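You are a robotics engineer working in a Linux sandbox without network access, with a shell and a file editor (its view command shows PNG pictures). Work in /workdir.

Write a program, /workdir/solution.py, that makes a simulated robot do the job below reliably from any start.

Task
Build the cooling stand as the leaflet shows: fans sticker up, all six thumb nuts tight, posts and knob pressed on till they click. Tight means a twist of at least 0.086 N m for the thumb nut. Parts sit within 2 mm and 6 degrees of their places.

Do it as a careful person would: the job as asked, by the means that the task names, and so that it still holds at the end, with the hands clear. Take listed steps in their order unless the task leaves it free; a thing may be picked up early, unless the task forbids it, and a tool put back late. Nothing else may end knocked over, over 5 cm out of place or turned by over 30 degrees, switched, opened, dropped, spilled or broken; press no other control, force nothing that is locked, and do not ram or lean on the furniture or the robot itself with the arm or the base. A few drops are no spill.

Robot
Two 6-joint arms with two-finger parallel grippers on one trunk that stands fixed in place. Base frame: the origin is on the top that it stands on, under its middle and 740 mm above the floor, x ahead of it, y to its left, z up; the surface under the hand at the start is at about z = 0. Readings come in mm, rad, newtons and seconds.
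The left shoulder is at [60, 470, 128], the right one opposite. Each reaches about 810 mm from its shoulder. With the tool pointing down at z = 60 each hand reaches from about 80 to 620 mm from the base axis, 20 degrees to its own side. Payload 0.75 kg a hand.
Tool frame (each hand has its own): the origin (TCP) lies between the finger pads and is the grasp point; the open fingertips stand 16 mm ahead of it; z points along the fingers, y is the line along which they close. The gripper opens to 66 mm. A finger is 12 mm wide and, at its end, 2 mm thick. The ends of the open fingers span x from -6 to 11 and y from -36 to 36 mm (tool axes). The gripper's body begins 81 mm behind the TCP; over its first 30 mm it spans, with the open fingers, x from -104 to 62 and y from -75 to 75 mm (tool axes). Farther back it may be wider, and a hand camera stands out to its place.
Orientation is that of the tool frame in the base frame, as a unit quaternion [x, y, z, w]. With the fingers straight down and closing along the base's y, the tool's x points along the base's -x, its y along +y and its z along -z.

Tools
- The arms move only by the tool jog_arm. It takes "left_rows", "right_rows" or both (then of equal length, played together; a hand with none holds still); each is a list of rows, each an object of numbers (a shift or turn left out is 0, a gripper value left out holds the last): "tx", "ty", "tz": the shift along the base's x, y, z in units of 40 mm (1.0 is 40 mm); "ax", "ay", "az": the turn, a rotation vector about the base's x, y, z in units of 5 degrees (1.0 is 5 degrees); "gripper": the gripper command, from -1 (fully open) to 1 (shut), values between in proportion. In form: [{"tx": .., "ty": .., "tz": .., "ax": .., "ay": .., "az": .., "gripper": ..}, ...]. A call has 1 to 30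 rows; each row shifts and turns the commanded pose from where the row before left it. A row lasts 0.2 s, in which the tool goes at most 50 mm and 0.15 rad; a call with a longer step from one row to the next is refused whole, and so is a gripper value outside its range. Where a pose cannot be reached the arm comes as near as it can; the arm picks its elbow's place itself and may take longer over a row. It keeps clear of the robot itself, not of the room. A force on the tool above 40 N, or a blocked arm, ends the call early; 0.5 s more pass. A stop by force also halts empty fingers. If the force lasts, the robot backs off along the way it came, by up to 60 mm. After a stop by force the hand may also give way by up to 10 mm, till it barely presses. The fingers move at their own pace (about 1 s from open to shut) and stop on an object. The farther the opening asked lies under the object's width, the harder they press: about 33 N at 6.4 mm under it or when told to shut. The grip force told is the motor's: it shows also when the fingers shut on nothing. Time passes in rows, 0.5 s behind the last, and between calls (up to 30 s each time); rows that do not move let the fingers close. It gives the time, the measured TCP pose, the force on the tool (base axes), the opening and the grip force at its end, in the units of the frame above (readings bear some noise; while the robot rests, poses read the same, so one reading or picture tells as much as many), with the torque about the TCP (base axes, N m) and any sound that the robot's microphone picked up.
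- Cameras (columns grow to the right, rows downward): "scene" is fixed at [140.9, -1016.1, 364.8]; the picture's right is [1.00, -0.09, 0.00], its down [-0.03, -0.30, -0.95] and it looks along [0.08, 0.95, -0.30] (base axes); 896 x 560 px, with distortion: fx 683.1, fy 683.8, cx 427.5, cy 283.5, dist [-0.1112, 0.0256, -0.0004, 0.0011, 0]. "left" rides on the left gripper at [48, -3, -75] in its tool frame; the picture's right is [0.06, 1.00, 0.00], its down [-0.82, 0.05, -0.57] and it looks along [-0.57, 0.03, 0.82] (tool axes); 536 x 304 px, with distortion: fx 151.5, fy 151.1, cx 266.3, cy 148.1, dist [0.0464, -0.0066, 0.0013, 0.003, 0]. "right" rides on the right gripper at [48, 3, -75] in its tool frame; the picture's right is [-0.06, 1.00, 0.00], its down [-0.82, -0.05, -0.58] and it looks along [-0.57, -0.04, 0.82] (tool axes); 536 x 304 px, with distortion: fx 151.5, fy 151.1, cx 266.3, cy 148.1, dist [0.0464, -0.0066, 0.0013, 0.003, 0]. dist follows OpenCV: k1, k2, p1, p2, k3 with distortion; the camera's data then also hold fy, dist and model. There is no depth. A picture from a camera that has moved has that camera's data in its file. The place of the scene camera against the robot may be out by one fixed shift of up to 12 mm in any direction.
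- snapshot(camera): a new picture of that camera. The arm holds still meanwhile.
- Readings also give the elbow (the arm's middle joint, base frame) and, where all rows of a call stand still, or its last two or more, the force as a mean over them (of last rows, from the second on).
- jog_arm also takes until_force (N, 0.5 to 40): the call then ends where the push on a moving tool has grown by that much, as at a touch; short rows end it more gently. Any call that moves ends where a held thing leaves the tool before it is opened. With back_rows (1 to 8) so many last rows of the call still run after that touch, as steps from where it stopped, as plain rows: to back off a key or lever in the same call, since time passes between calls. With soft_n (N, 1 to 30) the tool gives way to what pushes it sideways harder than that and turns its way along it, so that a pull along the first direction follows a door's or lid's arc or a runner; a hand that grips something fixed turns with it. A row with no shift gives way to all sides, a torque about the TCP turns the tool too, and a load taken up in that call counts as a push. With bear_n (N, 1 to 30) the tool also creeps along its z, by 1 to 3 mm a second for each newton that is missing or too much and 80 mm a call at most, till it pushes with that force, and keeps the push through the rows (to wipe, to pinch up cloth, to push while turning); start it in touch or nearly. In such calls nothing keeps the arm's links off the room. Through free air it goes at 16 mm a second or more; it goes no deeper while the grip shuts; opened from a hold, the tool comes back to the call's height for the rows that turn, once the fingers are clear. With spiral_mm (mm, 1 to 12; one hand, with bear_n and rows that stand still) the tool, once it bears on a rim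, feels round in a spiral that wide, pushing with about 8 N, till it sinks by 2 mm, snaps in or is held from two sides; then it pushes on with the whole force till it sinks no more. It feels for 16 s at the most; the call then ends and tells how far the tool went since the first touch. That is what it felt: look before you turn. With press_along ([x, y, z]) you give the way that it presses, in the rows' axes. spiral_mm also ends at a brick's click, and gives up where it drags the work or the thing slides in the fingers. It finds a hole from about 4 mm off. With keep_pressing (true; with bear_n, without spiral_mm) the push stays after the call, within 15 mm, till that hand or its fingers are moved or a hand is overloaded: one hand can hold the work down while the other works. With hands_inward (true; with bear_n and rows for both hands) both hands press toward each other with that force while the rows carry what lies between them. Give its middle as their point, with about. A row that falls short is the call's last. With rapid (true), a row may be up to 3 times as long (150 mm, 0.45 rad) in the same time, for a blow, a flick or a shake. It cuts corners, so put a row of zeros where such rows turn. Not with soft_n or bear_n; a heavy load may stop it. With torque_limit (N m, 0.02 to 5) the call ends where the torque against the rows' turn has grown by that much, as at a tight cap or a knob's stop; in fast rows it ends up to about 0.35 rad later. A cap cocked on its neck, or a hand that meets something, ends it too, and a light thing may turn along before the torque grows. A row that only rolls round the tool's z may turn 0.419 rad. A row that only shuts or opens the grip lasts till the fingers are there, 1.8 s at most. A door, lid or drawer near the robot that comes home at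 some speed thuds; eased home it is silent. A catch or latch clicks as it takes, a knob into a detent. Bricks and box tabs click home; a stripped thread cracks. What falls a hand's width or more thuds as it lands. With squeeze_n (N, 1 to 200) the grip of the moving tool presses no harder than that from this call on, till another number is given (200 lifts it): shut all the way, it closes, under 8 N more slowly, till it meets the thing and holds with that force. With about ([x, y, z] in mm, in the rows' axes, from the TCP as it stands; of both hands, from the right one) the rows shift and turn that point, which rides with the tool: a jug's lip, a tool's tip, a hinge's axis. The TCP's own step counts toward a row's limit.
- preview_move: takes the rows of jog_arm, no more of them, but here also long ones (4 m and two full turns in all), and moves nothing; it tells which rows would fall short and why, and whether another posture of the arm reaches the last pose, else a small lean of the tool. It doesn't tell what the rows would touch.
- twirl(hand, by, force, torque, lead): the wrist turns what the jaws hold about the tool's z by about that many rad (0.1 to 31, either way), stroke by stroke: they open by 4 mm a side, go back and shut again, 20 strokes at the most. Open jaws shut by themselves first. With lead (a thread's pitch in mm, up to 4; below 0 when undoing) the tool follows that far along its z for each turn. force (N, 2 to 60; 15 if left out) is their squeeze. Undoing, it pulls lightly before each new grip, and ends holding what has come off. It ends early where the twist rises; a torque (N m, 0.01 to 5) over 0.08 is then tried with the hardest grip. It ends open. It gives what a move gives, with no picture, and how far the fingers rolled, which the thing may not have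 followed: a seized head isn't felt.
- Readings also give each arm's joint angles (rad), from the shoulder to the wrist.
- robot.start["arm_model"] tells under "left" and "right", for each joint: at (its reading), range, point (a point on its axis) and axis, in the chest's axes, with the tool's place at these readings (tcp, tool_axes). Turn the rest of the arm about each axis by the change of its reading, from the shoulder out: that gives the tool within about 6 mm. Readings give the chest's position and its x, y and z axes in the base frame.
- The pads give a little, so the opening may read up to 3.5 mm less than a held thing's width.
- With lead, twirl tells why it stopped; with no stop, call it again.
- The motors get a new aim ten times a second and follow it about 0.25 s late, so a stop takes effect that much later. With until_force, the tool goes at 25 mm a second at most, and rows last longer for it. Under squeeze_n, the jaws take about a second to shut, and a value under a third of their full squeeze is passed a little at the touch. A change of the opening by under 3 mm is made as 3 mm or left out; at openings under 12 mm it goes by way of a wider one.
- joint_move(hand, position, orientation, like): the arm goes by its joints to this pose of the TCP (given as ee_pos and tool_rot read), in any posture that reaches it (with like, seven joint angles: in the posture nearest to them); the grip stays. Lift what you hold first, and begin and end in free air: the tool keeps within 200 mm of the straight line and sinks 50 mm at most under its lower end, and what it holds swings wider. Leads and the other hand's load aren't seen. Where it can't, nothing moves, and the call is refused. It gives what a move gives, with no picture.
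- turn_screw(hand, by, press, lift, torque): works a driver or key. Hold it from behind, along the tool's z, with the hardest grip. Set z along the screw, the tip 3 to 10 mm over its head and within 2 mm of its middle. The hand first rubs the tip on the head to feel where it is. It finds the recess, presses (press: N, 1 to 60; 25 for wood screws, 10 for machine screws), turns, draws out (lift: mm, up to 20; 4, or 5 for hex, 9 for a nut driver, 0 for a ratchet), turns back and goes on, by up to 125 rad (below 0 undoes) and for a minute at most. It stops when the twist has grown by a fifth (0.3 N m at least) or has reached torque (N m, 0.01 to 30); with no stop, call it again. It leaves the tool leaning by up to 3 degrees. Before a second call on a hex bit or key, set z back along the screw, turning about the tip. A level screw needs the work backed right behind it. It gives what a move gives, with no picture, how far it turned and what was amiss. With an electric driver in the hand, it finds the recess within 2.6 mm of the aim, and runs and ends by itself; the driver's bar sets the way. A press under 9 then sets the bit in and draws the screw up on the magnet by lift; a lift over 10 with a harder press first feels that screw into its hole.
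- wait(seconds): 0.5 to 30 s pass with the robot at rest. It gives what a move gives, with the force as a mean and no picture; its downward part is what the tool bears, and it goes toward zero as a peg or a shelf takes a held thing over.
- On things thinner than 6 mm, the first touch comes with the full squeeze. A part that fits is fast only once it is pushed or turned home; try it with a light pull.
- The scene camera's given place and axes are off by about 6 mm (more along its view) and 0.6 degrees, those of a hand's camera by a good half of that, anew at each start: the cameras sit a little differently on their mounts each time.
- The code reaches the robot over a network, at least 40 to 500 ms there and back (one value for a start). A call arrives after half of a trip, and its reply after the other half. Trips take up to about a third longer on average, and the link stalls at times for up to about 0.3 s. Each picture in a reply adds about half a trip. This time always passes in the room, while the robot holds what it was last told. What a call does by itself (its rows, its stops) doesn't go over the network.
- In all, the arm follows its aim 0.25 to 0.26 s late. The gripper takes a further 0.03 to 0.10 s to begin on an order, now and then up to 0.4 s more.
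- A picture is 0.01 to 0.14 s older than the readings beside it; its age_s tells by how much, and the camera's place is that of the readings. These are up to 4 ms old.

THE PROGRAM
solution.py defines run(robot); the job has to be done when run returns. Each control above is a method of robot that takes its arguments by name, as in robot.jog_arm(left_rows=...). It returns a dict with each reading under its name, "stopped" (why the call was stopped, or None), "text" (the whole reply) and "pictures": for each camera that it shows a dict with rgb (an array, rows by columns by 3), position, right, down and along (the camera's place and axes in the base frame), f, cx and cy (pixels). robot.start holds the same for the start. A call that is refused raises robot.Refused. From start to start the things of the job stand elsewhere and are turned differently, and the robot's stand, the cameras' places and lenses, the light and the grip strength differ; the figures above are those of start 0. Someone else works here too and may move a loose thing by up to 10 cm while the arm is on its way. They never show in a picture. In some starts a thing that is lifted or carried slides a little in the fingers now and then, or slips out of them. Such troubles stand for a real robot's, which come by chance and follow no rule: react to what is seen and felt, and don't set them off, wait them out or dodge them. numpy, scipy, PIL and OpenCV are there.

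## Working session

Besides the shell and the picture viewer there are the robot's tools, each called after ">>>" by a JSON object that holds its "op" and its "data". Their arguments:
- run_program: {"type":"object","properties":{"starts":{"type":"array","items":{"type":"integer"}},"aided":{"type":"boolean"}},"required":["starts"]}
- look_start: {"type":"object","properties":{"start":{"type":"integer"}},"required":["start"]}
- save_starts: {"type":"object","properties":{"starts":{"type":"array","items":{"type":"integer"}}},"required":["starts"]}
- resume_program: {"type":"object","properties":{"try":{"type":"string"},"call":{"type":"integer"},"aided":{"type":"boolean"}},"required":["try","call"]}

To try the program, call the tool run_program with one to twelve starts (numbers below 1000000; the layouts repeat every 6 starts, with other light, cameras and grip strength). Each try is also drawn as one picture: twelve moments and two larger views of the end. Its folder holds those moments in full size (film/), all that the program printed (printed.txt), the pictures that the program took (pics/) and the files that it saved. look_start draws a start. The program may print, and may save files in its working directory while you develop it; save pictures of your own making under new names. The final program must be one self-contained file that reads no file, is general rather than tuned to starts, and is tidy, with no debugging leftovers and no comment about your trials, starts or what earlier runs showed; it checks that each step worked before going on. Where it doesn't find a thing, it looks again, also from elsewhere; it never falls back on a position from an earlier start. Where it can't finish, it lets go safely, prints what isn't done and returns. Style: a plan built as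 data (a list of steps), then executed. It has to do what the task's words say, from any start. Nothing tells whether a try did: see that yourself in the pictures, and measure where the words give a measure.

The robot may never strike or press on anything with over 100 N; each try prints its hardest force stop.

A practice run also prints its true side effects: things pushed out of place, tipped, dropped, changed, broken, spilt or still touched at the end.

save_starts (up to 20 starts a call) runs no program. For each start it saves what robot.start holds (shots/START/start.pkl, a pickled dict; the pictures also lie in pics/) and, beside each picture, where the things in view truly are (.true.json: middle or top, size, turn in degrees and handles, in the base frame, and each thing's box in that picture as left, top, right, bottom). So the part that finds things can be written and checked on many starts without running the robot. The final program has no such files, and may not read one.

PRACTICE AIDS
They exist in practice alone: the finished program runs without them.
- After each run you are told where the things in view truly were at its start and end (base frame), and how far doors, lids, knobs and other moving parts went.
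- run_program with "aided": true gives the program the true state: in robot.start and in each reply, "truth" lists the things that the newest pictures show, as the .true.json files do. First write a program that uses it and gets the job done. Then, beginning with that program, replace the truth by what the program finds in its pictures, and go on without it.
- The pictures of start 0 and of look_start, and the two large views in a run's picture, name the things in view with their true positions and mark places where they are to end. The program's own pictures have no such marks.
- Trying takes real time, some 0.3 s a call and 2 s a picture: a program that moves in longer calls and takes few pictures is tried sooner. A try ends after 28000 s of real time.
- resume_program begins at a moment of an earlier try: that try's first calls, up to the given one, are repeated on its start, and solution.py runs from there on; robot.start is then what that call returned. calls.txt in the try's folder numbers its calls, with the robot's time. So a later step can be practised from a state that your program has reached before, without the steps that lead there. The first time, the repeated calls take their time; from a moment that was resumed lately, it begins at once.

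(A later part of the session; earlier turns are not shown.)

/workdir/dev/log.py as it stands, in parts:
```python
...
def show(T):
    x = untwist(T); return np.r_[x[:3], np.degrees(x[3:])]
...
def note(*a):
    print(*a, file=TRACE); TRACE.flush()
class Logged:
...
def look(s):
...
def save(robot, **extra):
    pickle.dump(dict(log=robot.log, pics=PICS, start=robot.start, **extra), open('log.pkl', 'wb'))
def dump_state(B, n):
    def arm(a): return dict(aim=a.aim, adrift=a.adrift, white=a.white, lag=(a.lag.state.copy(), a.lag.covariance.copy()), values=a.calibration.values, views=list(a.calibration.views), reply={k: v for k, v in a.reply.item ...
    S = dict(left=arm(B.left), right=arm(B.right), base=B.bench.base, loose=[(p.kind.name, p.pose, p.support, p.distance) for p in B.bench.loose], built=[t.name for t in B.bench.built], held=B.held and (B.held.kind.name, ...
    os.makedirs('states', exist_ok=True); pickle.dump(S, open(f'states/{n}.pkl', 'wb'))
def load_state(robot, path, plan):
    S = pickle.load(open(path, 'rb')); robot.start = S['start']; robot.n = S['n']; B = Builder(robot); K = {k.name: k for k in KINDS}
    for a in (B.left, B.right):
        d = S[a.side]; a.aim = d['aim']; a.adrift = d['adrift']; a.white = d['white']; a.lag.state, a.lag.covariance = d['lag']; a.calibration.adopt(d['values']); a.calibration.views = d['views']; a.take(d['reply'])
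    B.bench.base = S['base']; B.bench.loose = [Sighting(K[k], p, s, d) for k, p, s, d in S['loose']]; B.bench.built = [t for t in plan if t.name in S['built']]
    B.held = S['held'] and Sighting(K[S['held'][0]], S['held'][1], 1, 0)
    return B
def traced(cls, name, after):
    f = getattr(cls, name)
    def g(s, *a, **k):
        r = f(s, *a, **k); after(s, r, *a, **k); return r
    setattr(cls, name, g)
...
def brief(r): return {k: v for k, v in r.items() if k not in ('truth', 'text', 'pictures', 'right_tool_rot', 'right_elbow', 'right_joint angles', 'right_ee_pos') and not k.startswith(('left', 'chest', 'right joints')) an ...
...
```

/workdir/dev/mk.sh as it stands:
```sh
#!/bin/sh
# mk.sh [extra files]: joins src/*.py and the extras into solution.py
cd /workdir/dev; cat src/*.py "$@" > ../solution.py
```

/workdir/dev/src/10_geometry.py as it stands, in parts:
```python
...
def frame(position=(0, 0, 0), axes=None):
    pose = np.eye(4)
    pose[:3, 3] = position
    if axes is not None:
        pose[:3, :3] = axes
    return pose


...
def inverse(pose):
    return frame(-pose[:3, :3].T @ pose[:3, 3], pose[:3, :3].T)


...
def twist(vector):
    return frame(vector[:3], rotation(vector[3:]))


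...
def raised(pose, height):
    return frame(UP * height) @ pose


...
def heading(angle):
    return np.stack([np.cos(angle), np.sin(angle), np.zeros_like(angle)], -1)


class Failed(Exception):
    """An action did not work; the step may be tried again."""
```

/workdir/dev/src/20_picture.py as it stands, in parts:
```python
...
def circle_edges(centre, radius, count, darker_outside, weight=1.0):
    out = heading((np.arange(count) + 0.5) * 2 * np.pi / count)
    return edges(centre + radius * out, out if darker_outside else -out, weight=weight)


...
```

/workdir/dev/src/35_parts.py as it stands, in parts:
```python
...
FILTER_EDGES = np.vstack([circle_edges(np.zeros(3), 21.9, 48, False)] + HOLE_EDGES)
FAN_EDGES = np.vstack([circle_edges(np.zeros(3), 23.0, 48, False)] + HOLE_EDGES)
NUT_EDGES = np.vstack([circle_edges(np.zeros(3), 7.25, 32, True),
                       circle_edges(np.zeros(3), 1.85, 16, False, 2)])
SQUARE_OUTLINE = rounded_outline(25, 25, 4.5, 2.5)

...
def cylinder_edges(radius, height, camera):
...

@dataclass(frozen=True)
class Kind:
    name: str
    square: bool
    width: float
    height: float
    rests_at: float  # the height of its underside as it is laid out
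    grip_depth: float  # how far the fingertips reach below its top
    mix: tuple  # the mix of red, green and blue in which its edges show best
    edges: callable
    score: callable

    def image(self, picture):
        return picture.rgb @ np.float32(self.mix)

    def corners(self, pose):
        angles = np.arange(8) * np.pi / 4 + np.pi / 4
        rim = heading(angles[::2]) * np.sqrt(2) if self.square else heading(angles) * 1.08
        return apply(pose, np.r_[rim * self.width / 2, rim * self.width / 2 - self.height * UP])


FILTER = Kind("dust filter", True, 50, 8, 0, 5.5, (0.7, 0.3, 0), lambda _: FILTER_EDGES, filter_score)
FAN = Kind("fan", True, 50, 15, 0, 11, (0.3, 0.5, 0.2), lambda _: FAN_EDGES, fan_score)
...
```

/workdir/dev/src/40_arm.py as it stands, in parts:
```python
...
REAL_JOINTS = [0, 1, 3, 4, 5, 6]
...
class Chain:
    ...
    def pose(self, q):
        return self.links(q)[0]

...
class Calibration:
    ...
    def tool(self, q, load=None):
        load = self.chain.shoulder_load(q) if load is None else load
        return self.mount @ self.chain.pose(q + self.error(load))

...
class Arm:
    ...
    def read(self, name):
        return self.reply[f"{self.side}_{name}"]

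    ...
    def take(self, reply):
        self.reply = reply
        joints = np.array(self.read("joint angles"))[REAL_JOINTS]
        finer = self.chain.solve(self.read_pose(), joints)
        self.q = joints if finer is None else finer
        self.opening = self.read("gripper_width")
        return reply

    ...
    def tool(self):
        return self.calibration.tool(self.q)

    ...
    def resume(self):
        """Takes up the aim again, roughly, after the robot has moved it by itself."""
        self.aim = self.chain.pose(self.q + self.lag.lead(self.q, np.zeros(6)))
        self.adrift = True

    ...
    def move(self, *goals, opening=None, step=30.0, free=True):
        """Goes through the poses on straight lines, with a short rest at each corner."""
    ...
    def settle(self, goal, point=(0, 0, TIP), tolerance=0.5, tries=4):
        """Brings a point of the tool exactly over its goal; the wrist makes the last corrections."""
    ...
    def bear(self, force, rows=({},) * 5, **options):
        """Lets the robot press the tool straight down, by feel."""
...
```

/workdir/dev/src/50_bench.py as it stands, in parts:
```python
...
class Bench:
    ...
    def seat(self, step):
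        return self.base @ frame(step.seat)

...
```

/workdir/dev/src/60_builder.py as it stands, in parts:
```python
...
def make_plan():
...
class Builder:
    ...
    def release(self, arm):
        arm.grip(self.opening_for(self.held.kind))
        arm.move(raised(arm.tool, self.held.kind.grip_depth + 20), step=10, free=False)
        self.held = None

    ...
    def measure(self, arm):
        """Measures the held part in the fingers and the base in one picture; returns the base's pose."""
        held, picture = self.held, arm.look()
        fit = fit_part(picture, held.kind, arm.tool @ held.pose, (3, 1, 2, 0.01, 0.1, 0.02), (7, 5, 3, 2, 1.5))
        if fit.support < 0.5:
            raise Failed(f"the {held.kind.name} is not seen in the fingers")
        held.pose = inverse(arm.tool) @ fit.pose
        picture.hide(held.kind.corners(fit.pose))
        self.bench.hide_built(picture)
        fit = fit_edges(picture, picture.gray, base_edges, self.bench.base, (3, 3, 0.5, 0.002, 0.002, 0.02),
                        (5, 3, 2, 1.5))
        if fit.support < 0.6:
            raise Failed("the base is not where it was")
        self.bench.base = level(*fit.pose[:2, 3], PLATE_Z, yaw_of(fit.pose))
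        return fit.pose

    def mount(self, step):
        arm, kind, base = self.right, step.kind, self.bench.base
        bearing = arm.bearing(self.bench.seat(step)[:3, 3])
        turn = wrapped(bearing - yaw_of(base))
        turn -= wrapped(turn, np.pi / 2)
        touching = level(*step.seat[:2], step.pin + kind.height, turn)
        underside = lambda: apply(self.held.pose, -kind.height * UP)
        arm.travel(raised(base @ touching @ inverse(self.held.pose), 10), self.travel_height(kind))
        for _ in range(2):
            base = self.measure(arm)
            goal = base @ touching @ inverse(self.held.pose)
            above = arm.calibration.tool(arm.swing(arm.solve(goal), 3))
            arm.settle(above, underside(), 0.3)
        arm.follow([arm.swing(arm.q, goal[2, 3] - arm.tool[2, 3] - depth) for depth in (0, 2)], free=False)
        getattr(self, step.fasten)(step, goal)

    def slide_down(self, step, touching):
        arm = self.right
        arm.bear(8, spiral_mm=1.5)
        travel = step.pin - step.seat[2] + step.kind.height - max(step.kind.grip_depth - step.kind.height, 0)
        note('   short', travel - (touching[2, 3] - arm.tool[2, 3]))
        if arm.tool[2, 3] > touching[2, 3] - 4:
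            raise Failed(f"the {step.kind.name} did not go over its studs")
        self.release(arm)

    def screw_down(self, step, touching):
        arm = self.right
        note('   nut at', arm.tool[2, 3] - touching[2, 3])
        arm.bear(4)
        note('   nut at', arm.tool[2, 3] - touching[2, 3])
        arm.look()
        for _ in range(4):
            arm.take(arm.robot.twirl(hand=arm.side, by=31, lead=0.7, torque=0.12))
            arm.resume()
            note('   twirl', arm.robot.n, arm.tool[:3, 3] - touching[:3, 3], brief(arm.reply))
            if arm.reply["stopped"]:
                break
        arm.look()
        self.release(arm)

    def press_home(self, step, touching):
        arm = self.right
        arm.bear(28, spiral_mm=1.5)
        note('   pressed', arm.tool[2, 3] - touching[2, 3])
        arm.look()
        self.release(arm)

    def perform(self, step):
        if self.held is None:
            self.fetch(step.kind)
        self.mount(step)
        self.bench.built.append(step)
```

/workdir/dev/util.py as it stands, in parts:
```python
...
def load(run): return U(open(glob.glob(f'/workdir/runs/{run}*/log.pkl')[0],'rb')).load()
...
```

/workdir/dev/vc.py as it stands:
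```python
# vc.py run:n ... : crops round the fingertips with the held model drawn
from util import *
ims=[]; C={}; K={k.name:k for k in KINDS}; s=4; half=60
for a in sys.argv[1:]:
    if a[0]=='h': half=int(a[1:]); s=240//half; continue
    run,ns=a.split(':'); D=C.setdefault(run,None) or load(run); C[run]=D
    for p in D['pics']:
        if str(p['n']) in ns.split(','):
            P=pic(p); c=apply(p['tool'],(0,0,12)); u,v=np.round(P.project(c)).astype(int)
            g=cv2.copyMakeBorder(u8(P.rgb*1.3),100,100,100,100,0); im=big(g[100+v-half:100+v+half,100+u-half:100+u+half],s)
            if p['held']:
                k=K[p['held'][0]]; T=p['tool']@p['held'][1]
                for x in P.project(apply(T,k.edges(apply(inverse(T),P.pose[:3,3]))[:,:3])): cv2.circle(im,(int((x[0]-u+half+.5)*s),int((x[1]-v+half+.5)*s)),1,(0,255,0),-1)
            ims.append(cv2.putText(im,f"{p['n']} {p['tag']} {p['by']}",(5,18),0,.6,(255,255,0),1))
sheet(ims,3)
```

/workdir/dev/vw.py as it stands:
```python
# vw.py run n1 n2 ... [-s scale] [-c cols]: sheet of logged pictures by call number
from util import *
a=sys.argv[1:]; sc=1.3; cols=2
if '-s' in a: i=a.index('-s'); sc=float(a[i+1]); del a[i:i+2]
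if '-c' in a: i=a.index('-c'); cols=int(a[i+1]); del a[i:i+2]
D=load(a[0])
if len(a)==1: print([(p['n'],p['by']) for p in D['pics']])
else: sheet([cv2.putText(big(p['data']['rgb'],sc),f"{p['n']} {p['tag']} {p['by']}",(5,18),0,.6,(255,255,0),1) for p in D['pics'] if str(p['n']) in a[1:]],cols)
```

```bash
cd /workdir; for s in 2 3 4 5; do echo $s; grep -E "TRIAL|FAILED" runs/014_start$s/trace.txt | sed 's/TRIAL //; s/  */ /g' | cut -c1-175; done; grep -h survey runs/014*/trace.txt | python -c "
import sys,re,collections
for l in sys.stdin: print(collections.Counter(re.findall(r\"\('([a-z ]+)'\",l)))"
```

```text
2
ter 0 err [ 0.23 0.81 -0.62 0.36 0.06 0. ] e 0.85 d0 0.3 d1 34.4 t 4 slid [0.02 0.84 0.35] base [ 0.05 -0.01 0.16] 
ter 1 err [ 0.3 -0.06 -2.09 -0.75 0.86 0.18] e 0.31 d0 4.3 d1 4.3 t 2 slid [0. 0. 0.] base [-0.2 0.06 0.02] 
ter 2 err [-0.18 -0.23 -2.35 -0.32 0.51 0.04] e 0.29 d0 5.6 d1 5.6 t 2 slid [-0.01 0.03 0.05] base [-0.01 0.25 0.02] 
ter 3 err [-0.94 -0.5 -0.56 0.11 0.45 -0.21] e 1.06 d0 5.4 d1 5.4 t 2 slid [0. 0.02 0.05] base [ 0.23 -0.05 -0.05] 
ter 0 err [-0.67 0.59 -0.25 0.14 -0.45 0.45] e 0.89 d0 0.3 d1 33.0 t 4 slid [-0. 0.93 -1.41] base [-0.4 -0.31 -0.02] 
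ter 1 err [-0.68 -0.35 -2.05 0.13 -0.45 0.06] e 0.76 d0 6.2 d1 6.2 t 2 slid [-0.03 0.03 0.03] base [ 0.19 -0.26 0. ] 
ter 2 err [-0.38 -0.3 -1.04 -0.07 -0.02 0.22] e 0.49 d0 6.1 d1 6.1 t 2 slid [0.01 0.01 0.02] base [ 0.03 -0.02 -0.01] 
ter 3 err [-1.91 0.12 0.34 0.24 0.51 0.09] e 1.91 d0 -0.3 d1 0.2 t 17 slid [-0.09 0.56 -1.7 ] base [-0.12 -0.11 0.01] 4
ter 0 err [-0.4 1.88 0.58 0.62 -0.18 0.97] e 1.92 d0 -0.8 d1 1.3 t 4 slid [-0.27 2.28 -2.23] base [0.21 0.09 0.04] 
ter 1 err [ 0.14 -0.47 -0.53 0.59 -0.03 -0.13] e 0.49 d0 4.2 d1 4.2 t 2 slid [-0. 0.02 0.04] base [ 0.07 -0.11 -0.01] 
ter 2 err [1.15 1.69 0.56 0.26 0.51 0.09] e 2.04 d0 -0.7 d1 16.7 t 15 slid [0.36 0.81 3.68] base [ 0.52 -0.4 -0.25] sank and bears again, or is held fro
ter 3 err [ 0.75 -1.34 0.67 -0.02 0.17 -0.08] e 1.53 d0 0.0 d1 21.8 t 4 slid [-0. -0.01 -0.03] base [ 0.15 -0.15 -0.04] 1.5
ter 0 err [-0.59 -0.31 -0.95 -0.15 -0.48 -0.18] e 0.67 d0 5.7 d1 5.7 t 2 slid [-0.01 -0.04 -0.13] base [0.19 0.02 0.01] 
ter 1 err [-0.82 -0.25 -0.2 -0.17 -0.65 0.8 ] e 0.85 d0 4.9 d1 4.9 t 2 slid [-0.01 0.07 0.13] base [0.04 0.15 0.03] 
FAILED the base is not where it was
3
fan 0 err [ 0.69 0.93 0.06 0.14 -0.15 -0.04] e 1.16 d0 0.1 d1 0.1 t 4 slid [-0.16 0.26 -0.64] base [-0.1 0.33 -0.03] 
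fan 1 err [-0.52 -0.23 -2. -0.19 0.51 0.27] e 0.57 d0 5.6 d1 5.6 t 2 slid [-0.01 0.01 0. ] base [-0.2 -0.04 -0.05] 
fan 2 err [-0.9 -0.58 -0.28 -0.3 0.47 -0.16] e 1.08 d0 5.1 d1 5.1 t 2 slid [-0.01 0.02 0.02] base [-0.31 0.09 0.05] 
fan 3 err [-0.55 0.3 -1.54 -0.12 0.23 0.44] e 0.63 d0 6.5 d1 6.5 t 2 slid [-0.02 0.04 0.04] base [-0.18 -0.4 0.01] 
fan 0 err [-1.33 0.54 0.13 0.15 -0.31 0.15] e 1.44 d0 1.7 d1 34.5 t 4 slid [-0.03 0.58 0.43] base [0.17 0.06 0.04] 
fan 1 err [ 0.26 -0.23 -1.4 -0.52 0.04 0.11] e 0.34 d0 4.3 d1 4.3 t 2 slid [-0. -0.01 -0.04] base [0.15 0.27 0. ] 
fan 2 err [-0.19 -0.2 -0.91 0.06 0.07 0.09] e 0.27 d0 4.2 d1 4.2 t 2 slid [-0.01 0.01 -0.02] base [-0.3 0.07 0.01] 
fan 3 err [ 0.84 -0.63 -0.25 0.08 -0.06 -0.08] e 1.05 d0 1.4 d1 24.3 t 4 slid [0.1 0.09 0.99] base [-0.1 -0.06 -0.02] 1.5
fan 0 err [ 1.44 -0.04 0.39 0.58 -0.27 0.45] e 1.44 d0 -0.1 d1 0.3 t 4 slid [-0.18 0.51 -0.43] base [-0.12 -0. -0.02] 
fan 1 err [ 0.06 -0.29 -1.31 0.07 0.3 -0.07] e 0.30 d0 4.9 d1 4.9 t 2 slid [-0.02 0.07 0.08] base [ 0.09 -0.18 -0.02] 
fan 2 err [-0.68 -0.5 -1.97 -0.19 0.13 -0.03] e 0.84 d0 6.8 d1 6.8 t 2 slid [-0.02 0.01 -0.01] base [ 0.02 -0.02 -0.03] 
fan 3 err [ 0.25 -0.3 -2.61 -0.06 0.53 0. ] e 0.39 d0 7.1 d1 7.1 t 2 slid [-0.04 0.06 0.03] base [-0.04 0.26 -0.03] 
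fan 0 err [ 0.3 0.78 -0.42 0.11 -0.05 0.11] e 0.84 d0 0.2 d1 0.3 t 4 slid [-0.16 0.15 -0.74] base [0.22 0.14 0. ] 
fan 1 err [ 0.44 0.68 -0.54 0.12 0.06 0.22] e 0.81 d0 0.6 d1 33.8 t 9 slid [-0.11 0.33 -0.1 ] base [-0.08 -0.06 -0.03] sank and bears again, or is held fro
fan 2 err [-0.6 -0.92 -0.16 0.06 -0.15 -0.17] e 1.10 d0 4.3 d1 4.3 t 2 slid [ 0.02 -0.05 -0.06] base [-0.11 -0.36 -0.03] 
fan 3 err [-0.32 -1.6 0.08 -0.14 0.08 0.25] e 1.63 d0 4.5 d1 4.5 t 2 slid [ 0.01 -0. -0.02] base [-0.17 0.16 0.05] 
fan 0 err [-0.32 -0.16 -1.38 -0.38 0.16 0.25] e 0.35 d0 5.5 d1 5.5 t 2 slid [-0.06 0.12 0.13] base [-0.1 0.19 -0.04] 
fan 1 err [ 0.23 0.81 -0.7 -0.49 -0.15 0.25] e 0.85 d0 0.7 d1 34.1 t 8 slid [-0.12 0.43 0.45] base [-0.07 0.09 0.02] sank and bears again, or is held fro
fan 2 err [-0.43 -0.28 -1.62 -0.2 -0.23 -0.41] e 0.51 d0 5.6 d1 5.6 t 2 slid [-0.04 0.06 0.02] base [ 0.18 0.05 -0.01] 
fan 3 err [-0.61 0.18 -1.52 0.02 -0.23 0.07] e 0.63 d0 5.9 d1 5.9 t 2 slid [-0. 0. -0.02] base [-0.08 -0.27 0.01] 
4
ter 0 err [ 0.61 -1.77 2.04 0.2 0.05 0.39] e 1.88 d0 2.7 d1 35.4 t 5 slid [-0.07 0.9 1.2 ] base [ 1.56 -0.24 0.07] 
FAILED the dust filter is not seen in the fingers
5
fan 0 err [ 0.96 -1.69 0.51 0.13 0.36 -0.4 ] e 1.94 d0 0.2 d1 0.1 t 5 slid [-0.14 0.12 -0.63] base [-0.11 -0.08 0.01] 
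fan 1 err [-0.42 -0.18 -0.89 -0.1 0.73 -0.27] e 0.46 d0 5.3 d1 5.3 t 2 slid [-0. 0.01 0.04] base [-0.06 -0.13 0.03] 
fan 2 err [-0.48 -0.03 -0.88 -0.19 0.75 -0.11] e 0.48 d0 5.1 d1 5.1 t 2 slid [-0. -0.01 -0.02] base [0.01 0.01 0.01] 
fan 3 err [ 1.16 0.25 0.3 -0. 0.44 -0.24] e 1.18 d0 -0.0 d1 0.1 t 19 slid [-0.11 0.19 -0.19] base [ 0.09 0.06 -0. ] 4
fan 0 err [-0.99 1.13 0.01 -0.36 0.26 0.2 ] e 1.50 d0 1.3 d1 35.2 t 5 slid [-0.21 0.89 0.44] base [-0.06 -0.09 0.01] 
fan 1 err [ 0.96 -0.03 0.02 -0.26 0.24 -0.3 ] e 0.96 d0 0.8 d1 34.4 t 9 slid [0.06 0.47 1.92] base [-0.17 0.16 -0.01] sank and bears again, or is held fro
fan 2 err [-0.45 -0.33 -1.13 -0.1 0.3 -0.38] e 0.56 d0 4.5 d1 4.5 t 2 slid [ 0.01 -0.02 -0.03] base [ 0.17 -0.07 0.02] 
fan 3 err [-0.26 1.9 0.35 -0.13 0.15 0.02] e 1.91 d0 0.1 d1 0.2 t 19 slid [0.03 0.2 0.06] base [-0.02 0.04 0.03] 4
fan 0 err [-0.54 -0.44 -0.5 -0.34 0.12 -0.46] e 0.70 d0 5.2 d1 5.2 t 2 slid [-0.01 0.02 0.02] base [ 0.15 0.03 -0.01] 
fan 1 err [ 2.19 -1.08 0.16 -0.26 0.03 -0.12] e 2.44 d0 -0.0 d1 34.2 t 12 slid [0.14 0.13 0.68] base [0.16 0.02 0.01] sank and bears again, or is held fro
fan 2 err [-0.53 0.49 -0.54 -0.01 0.15 -0.08] e 0.72 d0 5.4 d1 5.4 t 2 slid [ 0.04 -0.06 -0.05] base [0.02 0.05 0.01] 
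fan 3 err [-0.51 0.41 -0.74 -0.17 0.2 -0.1 ] e 0.66 d0 6.5 d1 6.5 t 2 slid [-0.01 0.01 -0.01] base [ 0.14 -0.04 -0.02] 
fan 0 err [ 0.34 0.36 0.47 0.33 0.27 -0.12] e 0.49 d0 0.0 d1 0.0 t 5 slid [-0.1 0.11 -0.4 ] base [-0.14 0.07 -0.03] 
fan 1 err [-0.09 -0.34 -1.02 -0.1 0.15 0.03] e 0.35 d0 5.5 d1 5.5 t 2 slid [-0.01 0.02 0.01] base [-0.01 -0.12 0.01] 
fan 2 err [ 0.56 1.09 -0.07 -0.26 -0.03 -0.12] e 1.23 d0 0.6 d1 34.2 t 11 slid [0.15 0.33 1.34] base [0.18 0. 0.02] sank and bears again, or is held fro
fan 3 err [-0.47 0.59 -0.32 -0.15 0.26 -0.83] e 0.75 d0 6.1 d1 6.1 t 2 slid [-0.01 0.02 0.01] base [ 0.1 -0.2 -0.01] 
fan 0 err [1.43 0.38 0.37 0.13 0.36 0.05] e 1.48 d0 0.3 d1 0.4 t 5 slid [ 0. 0.03 -0. ] base [-0.35 -0.38 0. ] 
fan 1 err [ 0.36 -0.39 -0.75 -0.39 -0.19 0.05] e 0.53 d0 4.7 d1 4.7 t 2 slid [ 0. 0. -0.02] base [-0.03 0.01 0.01] 
fan 2 err [-0.8 0.66 -0.52 -0.07 -0.09 0.04] e 1.04 d0 5.4 d1 5.4 t 2 slid [-0. -0. -0.02] base [-0.06 0.07 -0.01] 
fan 3 err [ 0.3 1.3 0.24 -0.11 0.06 0.37] e 1.33 d0 -0.1 d1 0.3 t 19 slid [0.04 0.21 0.39] base [-0. -0.08 -0. ] 4
Counter({'thumb nut': 6, 'finger guard': 4, 'dust filter': 3, 'fan': 3, 'post': 2, 'knob': 1})
Counter({'thumb nut': 6, 'post': 4, 'dust filter': 3, 'fan': 3, 'finger guard': 1, 'knob': 1})
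Counter({'thumb nut': 6, 'post': 4, 'finger guard': 3, 'fan': 3, 'dust filter': 3, 'knob': 1})
Counter({'thumb nut': 6, 'post': 4, 'dust filter': 3, 'fan': 3, 'finger guard': 2, 'knob': 1})
```

```bash
cd /workdir/dev
python - <<'E'
p='src/35_parts.py'; s=open(p).read()
s=s.replace('''NUT_EDGES = np.vstack([circle_edges(np.zeros(3), 7.25, 32, True),
                       circle_edges(np.zeros(3), 1.85, 16, False, 2)])
''','')
s=s.replace('''    mix: tuple  # the mix of red, green and blue in which its edges show best
    edges: callable
    score: callable

    def image(self, picture):
        return picture.rgb @ np.float32(self.mix)
''','''    image: callable  # makes of a picture the image in which its edges show best
    edges: callable
    score: callable
''')
s=s.replace('''@dataclass(frozen=True)
class Kind:''','''def mixed(*weights):
    return lambda picture: picture.rgb @ np.float32(weights)


def tint(*weights):
    """How strongly a colour shows, in light and in shade alike."""
    return lambda picture: 100 * (picture.rgb @ np.float32(weights)) / (picture.gray + 12)


@dataclass(frozen=True)
class Kind:''')
old=s[s.index('FILTER = Kind('):s.index('KINDS = ')]
s=s.replace(old,'''FILTER = Kind("dust filter", True, 50, 8, 0, 5.5, mixed(0.7, 0.3, 0), lambda _: FILTER_EDGES, filter_score)
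FAN = Kind("fan", True, 50, 15, 0, 11, mixed(0.3, 0.5, 0.2), lambda _: FAN_EDGES, fan_score)
GUARD = Kind("finger guard", True, 50, 3, 9, 5.5, mixed(0.2, 0.7, 0.1), guard_edges, guard_score)
NUT = Kind("thumb nut", False, 14.6, 12, 0, 8.5, tint(1, 0, -1),
           lambda camera: cylinder_edges(7.2, 12, camera), nut_score)
POST = Kind("post", False, 20, 48, 0, 20, mixed(-0.2, -0.8, 0),
            lambda camera: cylinder_edges(10, 48, camera), post_score)
KNOB = Kind("knob", False, 22, 15, 0, 11, tint(1, -1, 0),
            lambda camera: cylinder_edges(11, 15, camera), knob_score)
''')
open(p,'w').write(s)
p='src/60_builder.py'; s=open(p).read()
s=s.replace("(3, 1, 2, 0.01, 0.1, 0.02), (7, 5, 3, 2, 1.5))","(3, 1, 2, 0.01, 0.1, 0.02) if held.kind.square else (3, 1, .05, .003, .003, .02), (7, 5, 3, 2, 1.5))")
s=s.replace("        if fit.support < 0.5:\n            raise Failed(f\"the {held","        note('   support', round(fit.support, 2), fit.matched)\n        if fit.support < 0.3:\n            raise Failed(f\"the {held")
s=s.replace("        for _ in range(2):\n            base = self.measure(arm)\n            goal = base @ touching @ inverse(self.held.pose)","        for _ in range(1):\n            base = self.measure(arm)\n            goal = frame(-0.4 * heading(bearing)) @ base @ touching @ inverse(self.held.pose)")
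s=s.replace("arm.settle(above, underside(), 0.3)","arm.settle(above, underside())")
old=s[s.index("    def slide_down"):s.index("    def perform")]
new='''    def slide_down(self, step, touching):
        arm = self.right
        arm.bear(5)
        if arm.tool[2, 3] > touching[2, 3] - 3.5:
            arm.bear(10, spiral_mm=3.5)
        else:
            arm.bear(10, [{}] * 15)
        travel = step.pin - step.seat[2] + step.kind.height - max(step.kind.grip_depth - step.kind.height, 0)
        note('   short', travel - (touching[2, 3] - arm.tool[2, 3]))
        if arm.tool[2, 3] > touching[2, 3] - 4:
            raise Failed(f"the {step.kind.name} did not go over its studs")
        self.release(arm)

    def screw_down(self, step, touching):
        arm = self.right
        note('   nut at', arm.tool[:3, 3] - touching[:3, 3])
        arm.bear(5)
        note('   nut at', arm.tool[:3, 3] - touching[:3, 3])
        arm.look()
        for _ in range(4):
            arm.take(arm.robot.twirl(hand=arm.side, by=31, lead=0.7, torque=0.12))
            arm.resume()
            note('   twirl', arm.robot.n, arm.tool[:3, 3] - touching[:3, 3], brief(arm.reply))
            arm.look()
            if arm.reply["stopped"]:
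                break
        self.release(arm)

    def press_home(self, step, touching):
        arm = self.right
        for force in (5, 15, 22, 30):
            arm.bear(force, [{}] * 8)
            note('   pressed', force, arm.tool[:3, 3] - touching[:3, 3])
        arm.look()
        self.release(arm)

'''
s=s.replace(old,new)
open(p,'w').write(s)
E
cat > e8.py <<'E'
traced(Builder,'measure',lambda s,r,arm: note('   measure',arm.robot.n,'held',show(s.held.pose@twist([0,0,0,0,np.pi,0])),'base',show(r)))
traced(Builder,'choose_grasp',lambda s,r,arm,p: note('  grasp',arm.side,p.kind.name,p.pose[:3,3],np.degrees(r)))
def run(robot):
    robot=Logged(robot); plan=make_plan(); B=load_state(robot,'/workdir/runs/013_start1/states/423.pkl',plan); BUILDER.append(B)
    try:
        for step in plan[9:11]+plan[15:17]+plan[19:]:
            for attempt in range(2):
                robot.tag=step.name; note(step.name,robot.n)
                try:
                    B.perform(step); break
                except Failed as f:
                    note('  FAILED',robot.n,f); print(step.name,f); B.right.look()
                    B.right.move(raised(B.right.tool,15),free=False)
            else: return
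            B.right.look(); dump_state(B,robot.n)
    finally: save(robot)
E
./mk.sh log.py e8.py; ls ../runs/013_start1/states
cat > tr.sh <<'E'
#!/bin/sh
cat /workdir/runs/$1*/trace.txt | sed "s/right_//g; s/stopped in row [0-9]* (right hand): //; s/; the commanded pose is now the measured one//; s/the right tool went since the first touch/went/; s/'//g; s/  */ /g; s/moment: \[[^]]*\], //; s/wrist_force/F/; s/gripper_width/w/; s/grip_force/gf/"
E
chmod +x tr.sh
```

```text
105.pkl
142.pkl
207.pkl
255.pkl
308.pkl
338.pkl
362.pkl
39.pkl
394.pkl
423.pkl
```

>>> {"op": "resume_program", "data": {"try": "013_start1", "call": 423, "aided": true}}

```text
start 1: the program ran to its end; ended at 1201 s after 131 calls; force stops 1, the hardest at 46 N; side effects: none; picture: runs/015_start1/film.png
truly, at the start (base frame, mm): cooling stand base middle [258.0, -204.0, 31.0], turned -87.0 degrees; dust filter middle [95.0, -29.0, 4.0], turned -55.0 degrees; white fan middle [179.0, -5.0, 8.0], turned -99.0 degrees; finger guard middle [269.0, -416.0, 11.0], turned -96.0 degrees; dust filter middle [212.0, 108.0, 4.0], turned -75.0 degrees; white fan middle [256.0, -3.0, 8.0], turned -76.0 degrees; finger guard middle [351.0, -425.0, 11.0], turned -96.0 degrees; dust filter middle [308.0, 114.0, 4.0], turned -89.0 degrees; white fan middle [414.0, -20.0, 8.0], turned -74.0 degrees; finger guard middle [432.0, -434.0, 11.0], turned -96.0 degrees; thumb nut middle [312.0, 1.0, 6.0], turned 90.0 degrees; thumb nut middle [434.0, -184.0, 6.0], turned 111.0 degrees; thumb nut middle [367.0, -115.0, 6.0], turned 115.0 degrees; thumb nut middle [431.0, -243.0, 6.0], turned 63.0 degrees; thumb nut middle [377.0, -239.0, 6.0], turned 102.0 degrees; thumb nut middle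 [393.0, -282.0, 6.0], turned 78.0 degrees
truly, at the end (base frame, mm): cooling stand base middle [255.0, -208.0, 31.0], turned -88.0 degrees; dust filter middle [271.0, -207.0, 32.0], turned 3.0 degrees; white fan middle [267.0, -132.0, 43.0], turned -88.0 degrees; finger guard middle [271.0, -207.0, 52.0], turned 2.0 degrees; dust filter middle [267.0, -132.0, 32.0], turned 2.0 degrees; white fan middle [274.0, -282.0, 43.0], turned -88.0 degrees; finger guard middle [264.0, -139.0, 52.0], turned 16.0 degrees; dust filter middle [274.0, -282.0, 32.0], turned -87.0 degrees; white fan middle [271.0, -207.0, 43.0], turned 2.0 degrees; finger guard middle [273.0, -282.0, 52.0], turned -88.0 degrees; thumb nut middle [434.0, -184.0, 6.0], turned 111.0 degrees; thumb nut middle [288.0, -152.0, 63.0], turned 154.0 degrees; thumb nut middle [431.0, -243.0, 6.0], turned 63.0 degrees; thumb nut middle [247.0, -147.0, 61.0], turned 18.0 degrees; thumb nut middle [393.0, -282.0, 6.0], turned 78.0 degrees; rest post middle [220.0, -517.0, 24.0], turned 94.0 degrees
```

```bash
cd /workdir/dev; ./tr.sh 015_start1 | cut -c1-330; python vw.py 015_start1
```

```text
thumb nut 1 423
 grasp right thumb nut [ 371.8 -242.65 12.16] [36.1 0. ]
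 settle 431 0.38 dz 0.87 lean [ 0.05 0.21 -0.51]
 settle 432 0.79 dz -0.18 lean [ 0.23 -0.1 0.27]
 grip 433 0 -> 13.6 28.0 tool [ 371.75 -242.73 19.26]
 support 0.54 7.0
 measure 436 held [ 2.43 0.27 7.25 -0.01 0.19 -0. ] base [ 253.09 -206.45 27.89 -0.01 -0.01 -87.33]
 settle 437 0.39 dz -0.65 lean [-0.12 0.01 0.04]
 nut at [ 1.21 0.04 -0.23]
 bear 439 5 {t: 862.6, F: [4.4, 7.2, 6.7], mean force: [2.49, 4.94, 7.19], w: 13.4, gf: 28.3}
 nut at [ 2.85 3.88 -1.6 ]
 twirl 441 [-1.31 -6.45 -7.6 ] {stopped: the grip shut on nothing, t: 881.7, F: [0.4, 1.2, 0.2], mean force: [0.37, 1.4, 0.19], w: 3.4, gf: 14.0, fingers rolled: 3.142, strokes: 2}
 grip 443 30.6 -> 30.2 0.2 tool [ 242.57 -116.45 73.54]
thumb nut 2 445
 grasp right thumb nut [ 362.4 -118.88 12.72] [49.26 0. ]
 settle 453 0.6 dz -1.54 lean [ 0.22 0.39 -0.34]
 settle 457 0.31 dz 2.46 lean [ 0.21 0.37 -0.48]
 grip 458 0 -> 13.6 27.8 tool [ 362.07 -119.26 22.26]
 support 0.45 5.0
 measure 461 held [-0.72 0.78 10.26 -0.42 0.08 -0. ] base [ 253.18 -205.73 27.74 -0. -0.01 -87.3 ]
 settle 465 0.34 dz 0.46 lean [-0.11 -0.12 -0.01]
 nut at [ 0.17 -0.42 -1.5 ]
 bear 467 5 {t: 925.4, F: [2.3, 1.7, 16.7], mean force: [1.11, 1.33, 8.14], w: 13.4, gf: 28.1}
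 nut at [-0.07 0.31 -4.38]
 twirl 469 [ 4.1 1.83 -14.29] {t: 1010.9, F: [0.6, 1.1, 0.4], mean force: [0.34, 1.17, 0.76], w: 65.7, gf: 0.1, fingers rolled: 6.248, strokes: 8}
 twirl 471 [ 2.14 3.34 -14.1 ] {stopped: the arm has no room for the strokes, t: 1055.4, F: [-3.2, 2.3, 1.0], w: 13.3, gf: 13.7, fingers rolled: 0.332, strokes: 3}
 grip 473 30.6 -> 30.1 0.0 tool [ 290.84 -148.91 70. ]
post 1 475
 grasp right post [ 258.92 -513.57 47.91] [-12.35 0. ]
 settle 483 0.53 dz -0.54 lean [0.09 0.17 0.43]
 settle 487 0.65 dz 0.29 lean [ 0.2 0.16 -0.3 ]
 grip 488 0 -> 20.6 27.8 tool [ 259.38 -514.31 44.32]
 support 0.9 26.0
 measure 491 held [ 1.05 0.57 -3.68 -0.27 0.07 -0. ] base [ 253.07 -206.33 27.5 -0.01 -0.06 -87.3 ]
 settle 492 0.49 dz 0.56 lean [-0.01 -0.16 0.16]
 bear 494 5 {t: 1097.2, F: [6.2, 11.8, 11.1], mean force: [4.69, 9.34, 9.4], w: 20.6, gf: 27.8}
 pressed 5 [ 1.2 4.11 -0.83]
 bear 495 15 {t: 1099.4, F: [6.0, 13.9, 18.6], mean force: [6.35, 14.12, 17.44], w: 20.4, gf: 27.3}
 pressed 15 [ 0.93 9.58 -2.91]
 bear 496 22 {t: 1101.7, F: [2.2, 13.9, 24.1], mean force: [3.65, 14.04, 21.95], w: 20.6, gf: 27.9}
 pressed 22 [-0.33 16.18 -8.38]
 bear 497 30 {t: 1103.9, F: [-2.1, 11.7, 30.4], mean force: [0.14, 12.79, 29.06], w: 20.6, gf: 27.5}
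 pressed 30 [ -2.21 21.58 -22.88]
 grip 499 36 -> 35.0 0.1 tool [302.2 -62.03 44.65]
post 2 501
 grasp right post [ 442.8 -522.07 47.62] [307.25 0. ]
 settle 509 0.37 dz -0.12 lean [0.13 0.09 0.11]
 settle 510 0.36 dz -0.12 lean [-0.05 0.14 0.1 ]
 grip 511 0 -> 20.4 27.6 tool [ 443.33 -521.3 43.98]
 support 0.83 24.0
 measure 514 held [ 0.51 0.69 -4.01 0.17 0.01 0. ] base [ 252.93 -210.38 28.02 -0. -0.01 -87.4 ]
 settle 518 0.87 dz -0.17 lean [-0.18 0.27 -0.08]
 bear 520 5 {t: 1143.8, F: [8.5, 3.9, 10.5], mean force: [6.38, 2.19, 11.69], w: 20.4, gf: 27.5}
 pressed 5 [ 1.15 0.74 -0.11]
 bear 521 15 {t: 1146.0, F: [7.9, 0.4, 22.0], mean force: [6.99, 1.44, 18.89], w: 20.6, gf: 28.8}
 pressed 15 [ 6.09 1.66 -2.12]
 bear 522 22 {t: 1148.2, F: [6.3, -2.6, 27.5], mean force: [6.29, -0.86, 25.94], w: 20.7, gf: 27.6}
 pressed 22 [10.81 2.02 -5.43]
 bear 523 30 {t: 1150.5, F: [-0.6, -5.9, 37.7], mean force: [3.8, -4.12, 32.79], w: 20.4, gf: 28.0}
 pressed 30 [ 9.97 0.17 -18.6 ]
 grip 525 36 -> 35.6 0.0 tool [ 312.25 -334.83 47.22]
knob 1 527
 grasp right knob [ 445.4 -114.41 14.54] [177.7 0. ]
 settle 535 0.63 dz -0.29 lean [-0.28 -0.25 0.44]
 settle 537 0.24 dz 1.35 lean [-0.06 -0.16 0.28]
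 grip 538 0 -> 20.6 27.6 tool [ 447.03 -115.49 21.43]
 support 0.47 8.0
 measure 541 held [-0.52 0.74 6.43 -0.18 0.05 -0. ] base [ 249.95 -211.68 28.36 0. -0.03 -88.32]
 settle 545 1.79 dz 1.89 lean [-0.17 0.19 0.09]
 bear 547 5 {t: 1191.5, F: [-1.7, 0.1, 10.4], mean force: [-2.28, -0.62, 10.12], w: 20.6, gf: 28.0}
 pressed 5 [2.39 2.81 2.01]
 bear 548 15 {t: 1193.8, F: [-2.8, 0.6, 20.3], mean force: [-2.21, 0.51, 18.95], w: 20.9, gf: 27.9}
 pressed 15 [2.77 6.05 0.15]
 bear 549 22 {t: 1196.0, F: [-2.7, 5.7, 25.0], mean force: [-3.03, 2.94, 24.91], w: 20.9, gf: 28.5}
 pressed 22 [ 2.41 10.63 -6.12]
 bear 550 30 {stopped: the force on the tool passed its limit at 46 N (the readings are from after the stop), t: 1197.9, F: [1.1, 0.5, 5.6], mean force: [-3.63, 4.21, 29.51], w: 19.9, gf: 27.8, stops so far: 1, the hardest at 46 N, stopped in row 7 (right hand): the force on the tool passed its limit at 46 N (the readings are fr
 pressed 30 [ 2.95 11.09 -15.23]
 grip 552 38 -> 37.9 0.0 tool [ 204.42 -202.2 44.99]
[(428, 'pick'), (436, 'measure'), (440, 'screw_down'), (442, 'screw_down'), (445, 'run'), (451, 'pick'), (461, 'measure'), (468, 'screw_down'), (470, 'screw_down'), (472, 'screw_down'), (475, 'run'), (481, 'pick'), (491, 'measure'), (498, 'press_home'), (501, 'run'), (507, 'pick'), (514, 'measure'), (524, 'press_home'), (527, 'run'), (533, 'pick'), (541, 'measure'), (551, 'press_home'), (554, 'run')]
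```

```bash
cd /workdir/dev; python - <<'E'
from util import *
D=load('015_start1'); q0=None
for l in D['log']:
    if 't' in l['r'] and (437<=l['n']<=441 or 465<=l['n']<=471 or 492<=l['n']<=497 or 518<=l['n']<=523):
        r=l['r']; q=np.array(r['right_joint angles'])[REAL_JOINTS]
        print(l['n'],l['where'][1][:6],r['right_ee_pos'],r['right_wrist_force'],r['right_moment'],'dq',None if q0 is None else ((q-q0)*1e3).round(0),np.round(l['k'].get('press_along',0),2)); q0=q
print([l['r']['text'][-420:] for l in D['log'] if l['n'] in (469,)])
E
python vc.py h40 015_start1:436,440,442,461,468,470,491,498,541
```

```text
437 follow [242.3, -100.1, 84.7] [-0.7, -0.8, -3.3] [0.25, -0.18, 0.02] dq None 0
438 follow [243.1, -100.6, 82.1] [-0.5, -1.4, -1.2] [-0.13, 0.14, -0.02] dq [ 0.  7. -1. -5.  2.  0.] 0
439 g [244.8, -96.8, 80.9] [4.4, 7.2, 6.7] [-0.26, 0.17, 0.02] dq [  2.   0.   5.   0. -30.   0.] [ 0.01 -0.   -1.  ]
441 mount [240.8, -107.1, 74.8] [0.4, 1.2, 0.2] [-0.07, -0.05, 0.03] dq [  -9.  -11.   40.   14.   -5. 3543.] 0
465 follow [285.9, -141.1, 88.7] [-1.7, -1.7, -3.0] [0.09, -0.18, -0.04] dq [ -135.   -42.     9.   -16.    26. -3683.] 0
466 follow [285.8, -141.4, 83.7] [-1.3, -2.7, -2.2] [0.03, 0.08, 0.0] dq [ 0. 12.  0.  0. -3.  0.] 0
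467 g [285.6, -140.7, 80.9] [2.3, 1.7, 16.7] [-0.55, 0.36, 0.06] dq [  2.  -1.  10.   0. -20.   0.] [ 0.01 -0.   -1.  ]
469 mount [290.1, -139.2, 71.1] [0.6, 1.1, 0.4] [0.0, 0.12, -0.09] dq [ -16.   26.    2.   23.  -29. 3685.] 0
471 mount [288.3, -137.7, 71.4] [-3.2, 2.3, 1.0] [-0.15, -0.02, 0.03] dq [-5. -2.  0. 24.  1.  3.] 0
492 follow [298.1, -66.3, 86.6] [3.4, 4.6, -0.5] [-0.18, 0.19, -0.02] dq [   91.   185.  -339.   -45.   161. -3618.] 0
493 follow [298.1, -66.3, 83.2] [-1.7, -0.5, -0.3] [-0.19, 0.01, 0.02] dq [-2.  7.  0.  2.  0. -2.] 0
494 g [299.3, -62.9, 82.4] [6.2, 11.8, 11.1] [-0.4, 0.21, 0.03] dq [  0.   0.   4.   5. -23.  -1.] [ 0.01 -0.   -1.  ]
495 g [299.1, -57.5, 80.6] [6.0, 13.9, 18.6] [-0.32, 0.37, 0.01] dq [  4.  -5.  15.   7. -45.   0.] [ 0.01 -0.   -1.  ]
496 g [297.9, -51.0, 75.4] [2.2, 13.9, 24.1] [-0.36, 0.15, 0.05] dq [  8.   2.  20.   2. -56.   0.] [ 0.01 -0.   -1.  ]
497 g [296.2, -45.7, 61.1] [-2.1, 11.7, 30.4] [-0.52, 0.16, 0.04] dq [  7.  17.  26.   7. -64.   1.] [ 0.01 -0.   -1.  ]
518 follow [315.2, -326.8, 85.9] [6.0, 2.6, 1.9] [-0.06, 0.3, 0.02] dq [-556. -560.  672.  -14.  -18. 1030.] 0
519 follow [315.0, -327.0, 83.1] [6.4, 1.7, 9.6] [-0.18, 0.46, 0.0] dq [ 1.  9.  2.  0. -3.  0.] 0
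520 g [316.0, -327.0, 83.0] [8.5, 3.9, 10.5] [-0.23, 0.36, 0.04] dq [ 0.  0.  0. -2. -6.  0.] [ 0.01 -0.01 -1.  ]
521 g [321.0, -326.2, 81.2] [7.9, 0.4, 22.0] [-0.34, 0.42, -0.01] dq [ -1.   0.  10.  -7. -40.   0.] [ 0.01 -0.01 -1.  ]
522 g [325.8, -326.0, 78.1] [6.3, -2.6, 27.5] [-0.39, 0.38, -0.01] dq [ -4.   1.  11.  -5. -42.  -3.] [ 0.01 -0.01 -1.  ]
523 g [325.1, -328.0, 64.9] [-0.6, -5.9, 37.7] [-0.58, 0.5, 0.11] dq [ -3.  23.  27.   0. -49.  -2.] [ 0.01 -0.01 -1.  ]
['t: [0.877, 0.48, 0.015, -0.03]\nright_wrist_force: [0.6, 1.1, 0.4]\nright_mean force: [0.34, 1.17, 0.76]\nright_moment: [0.0, 0.12, -0.09]\nright_gripper_width: 65.7\nright_grip_force: 0.1\nright_joint angles: [0.942, 0.227, 0.0, 1.817, 0.049, 1.044, 3.058]\nright_elbow: [134.0, -369.0, 407.1]\nchest position: [-0.0, -0.0, 128.0]\nchest axes: [[1.0, 0.0, 0.0], [0.0, 1.0, 0.0], [0.0, 0.0, 1.0]]\nfingers rolled: 6.248\nstrokes: 8']
```

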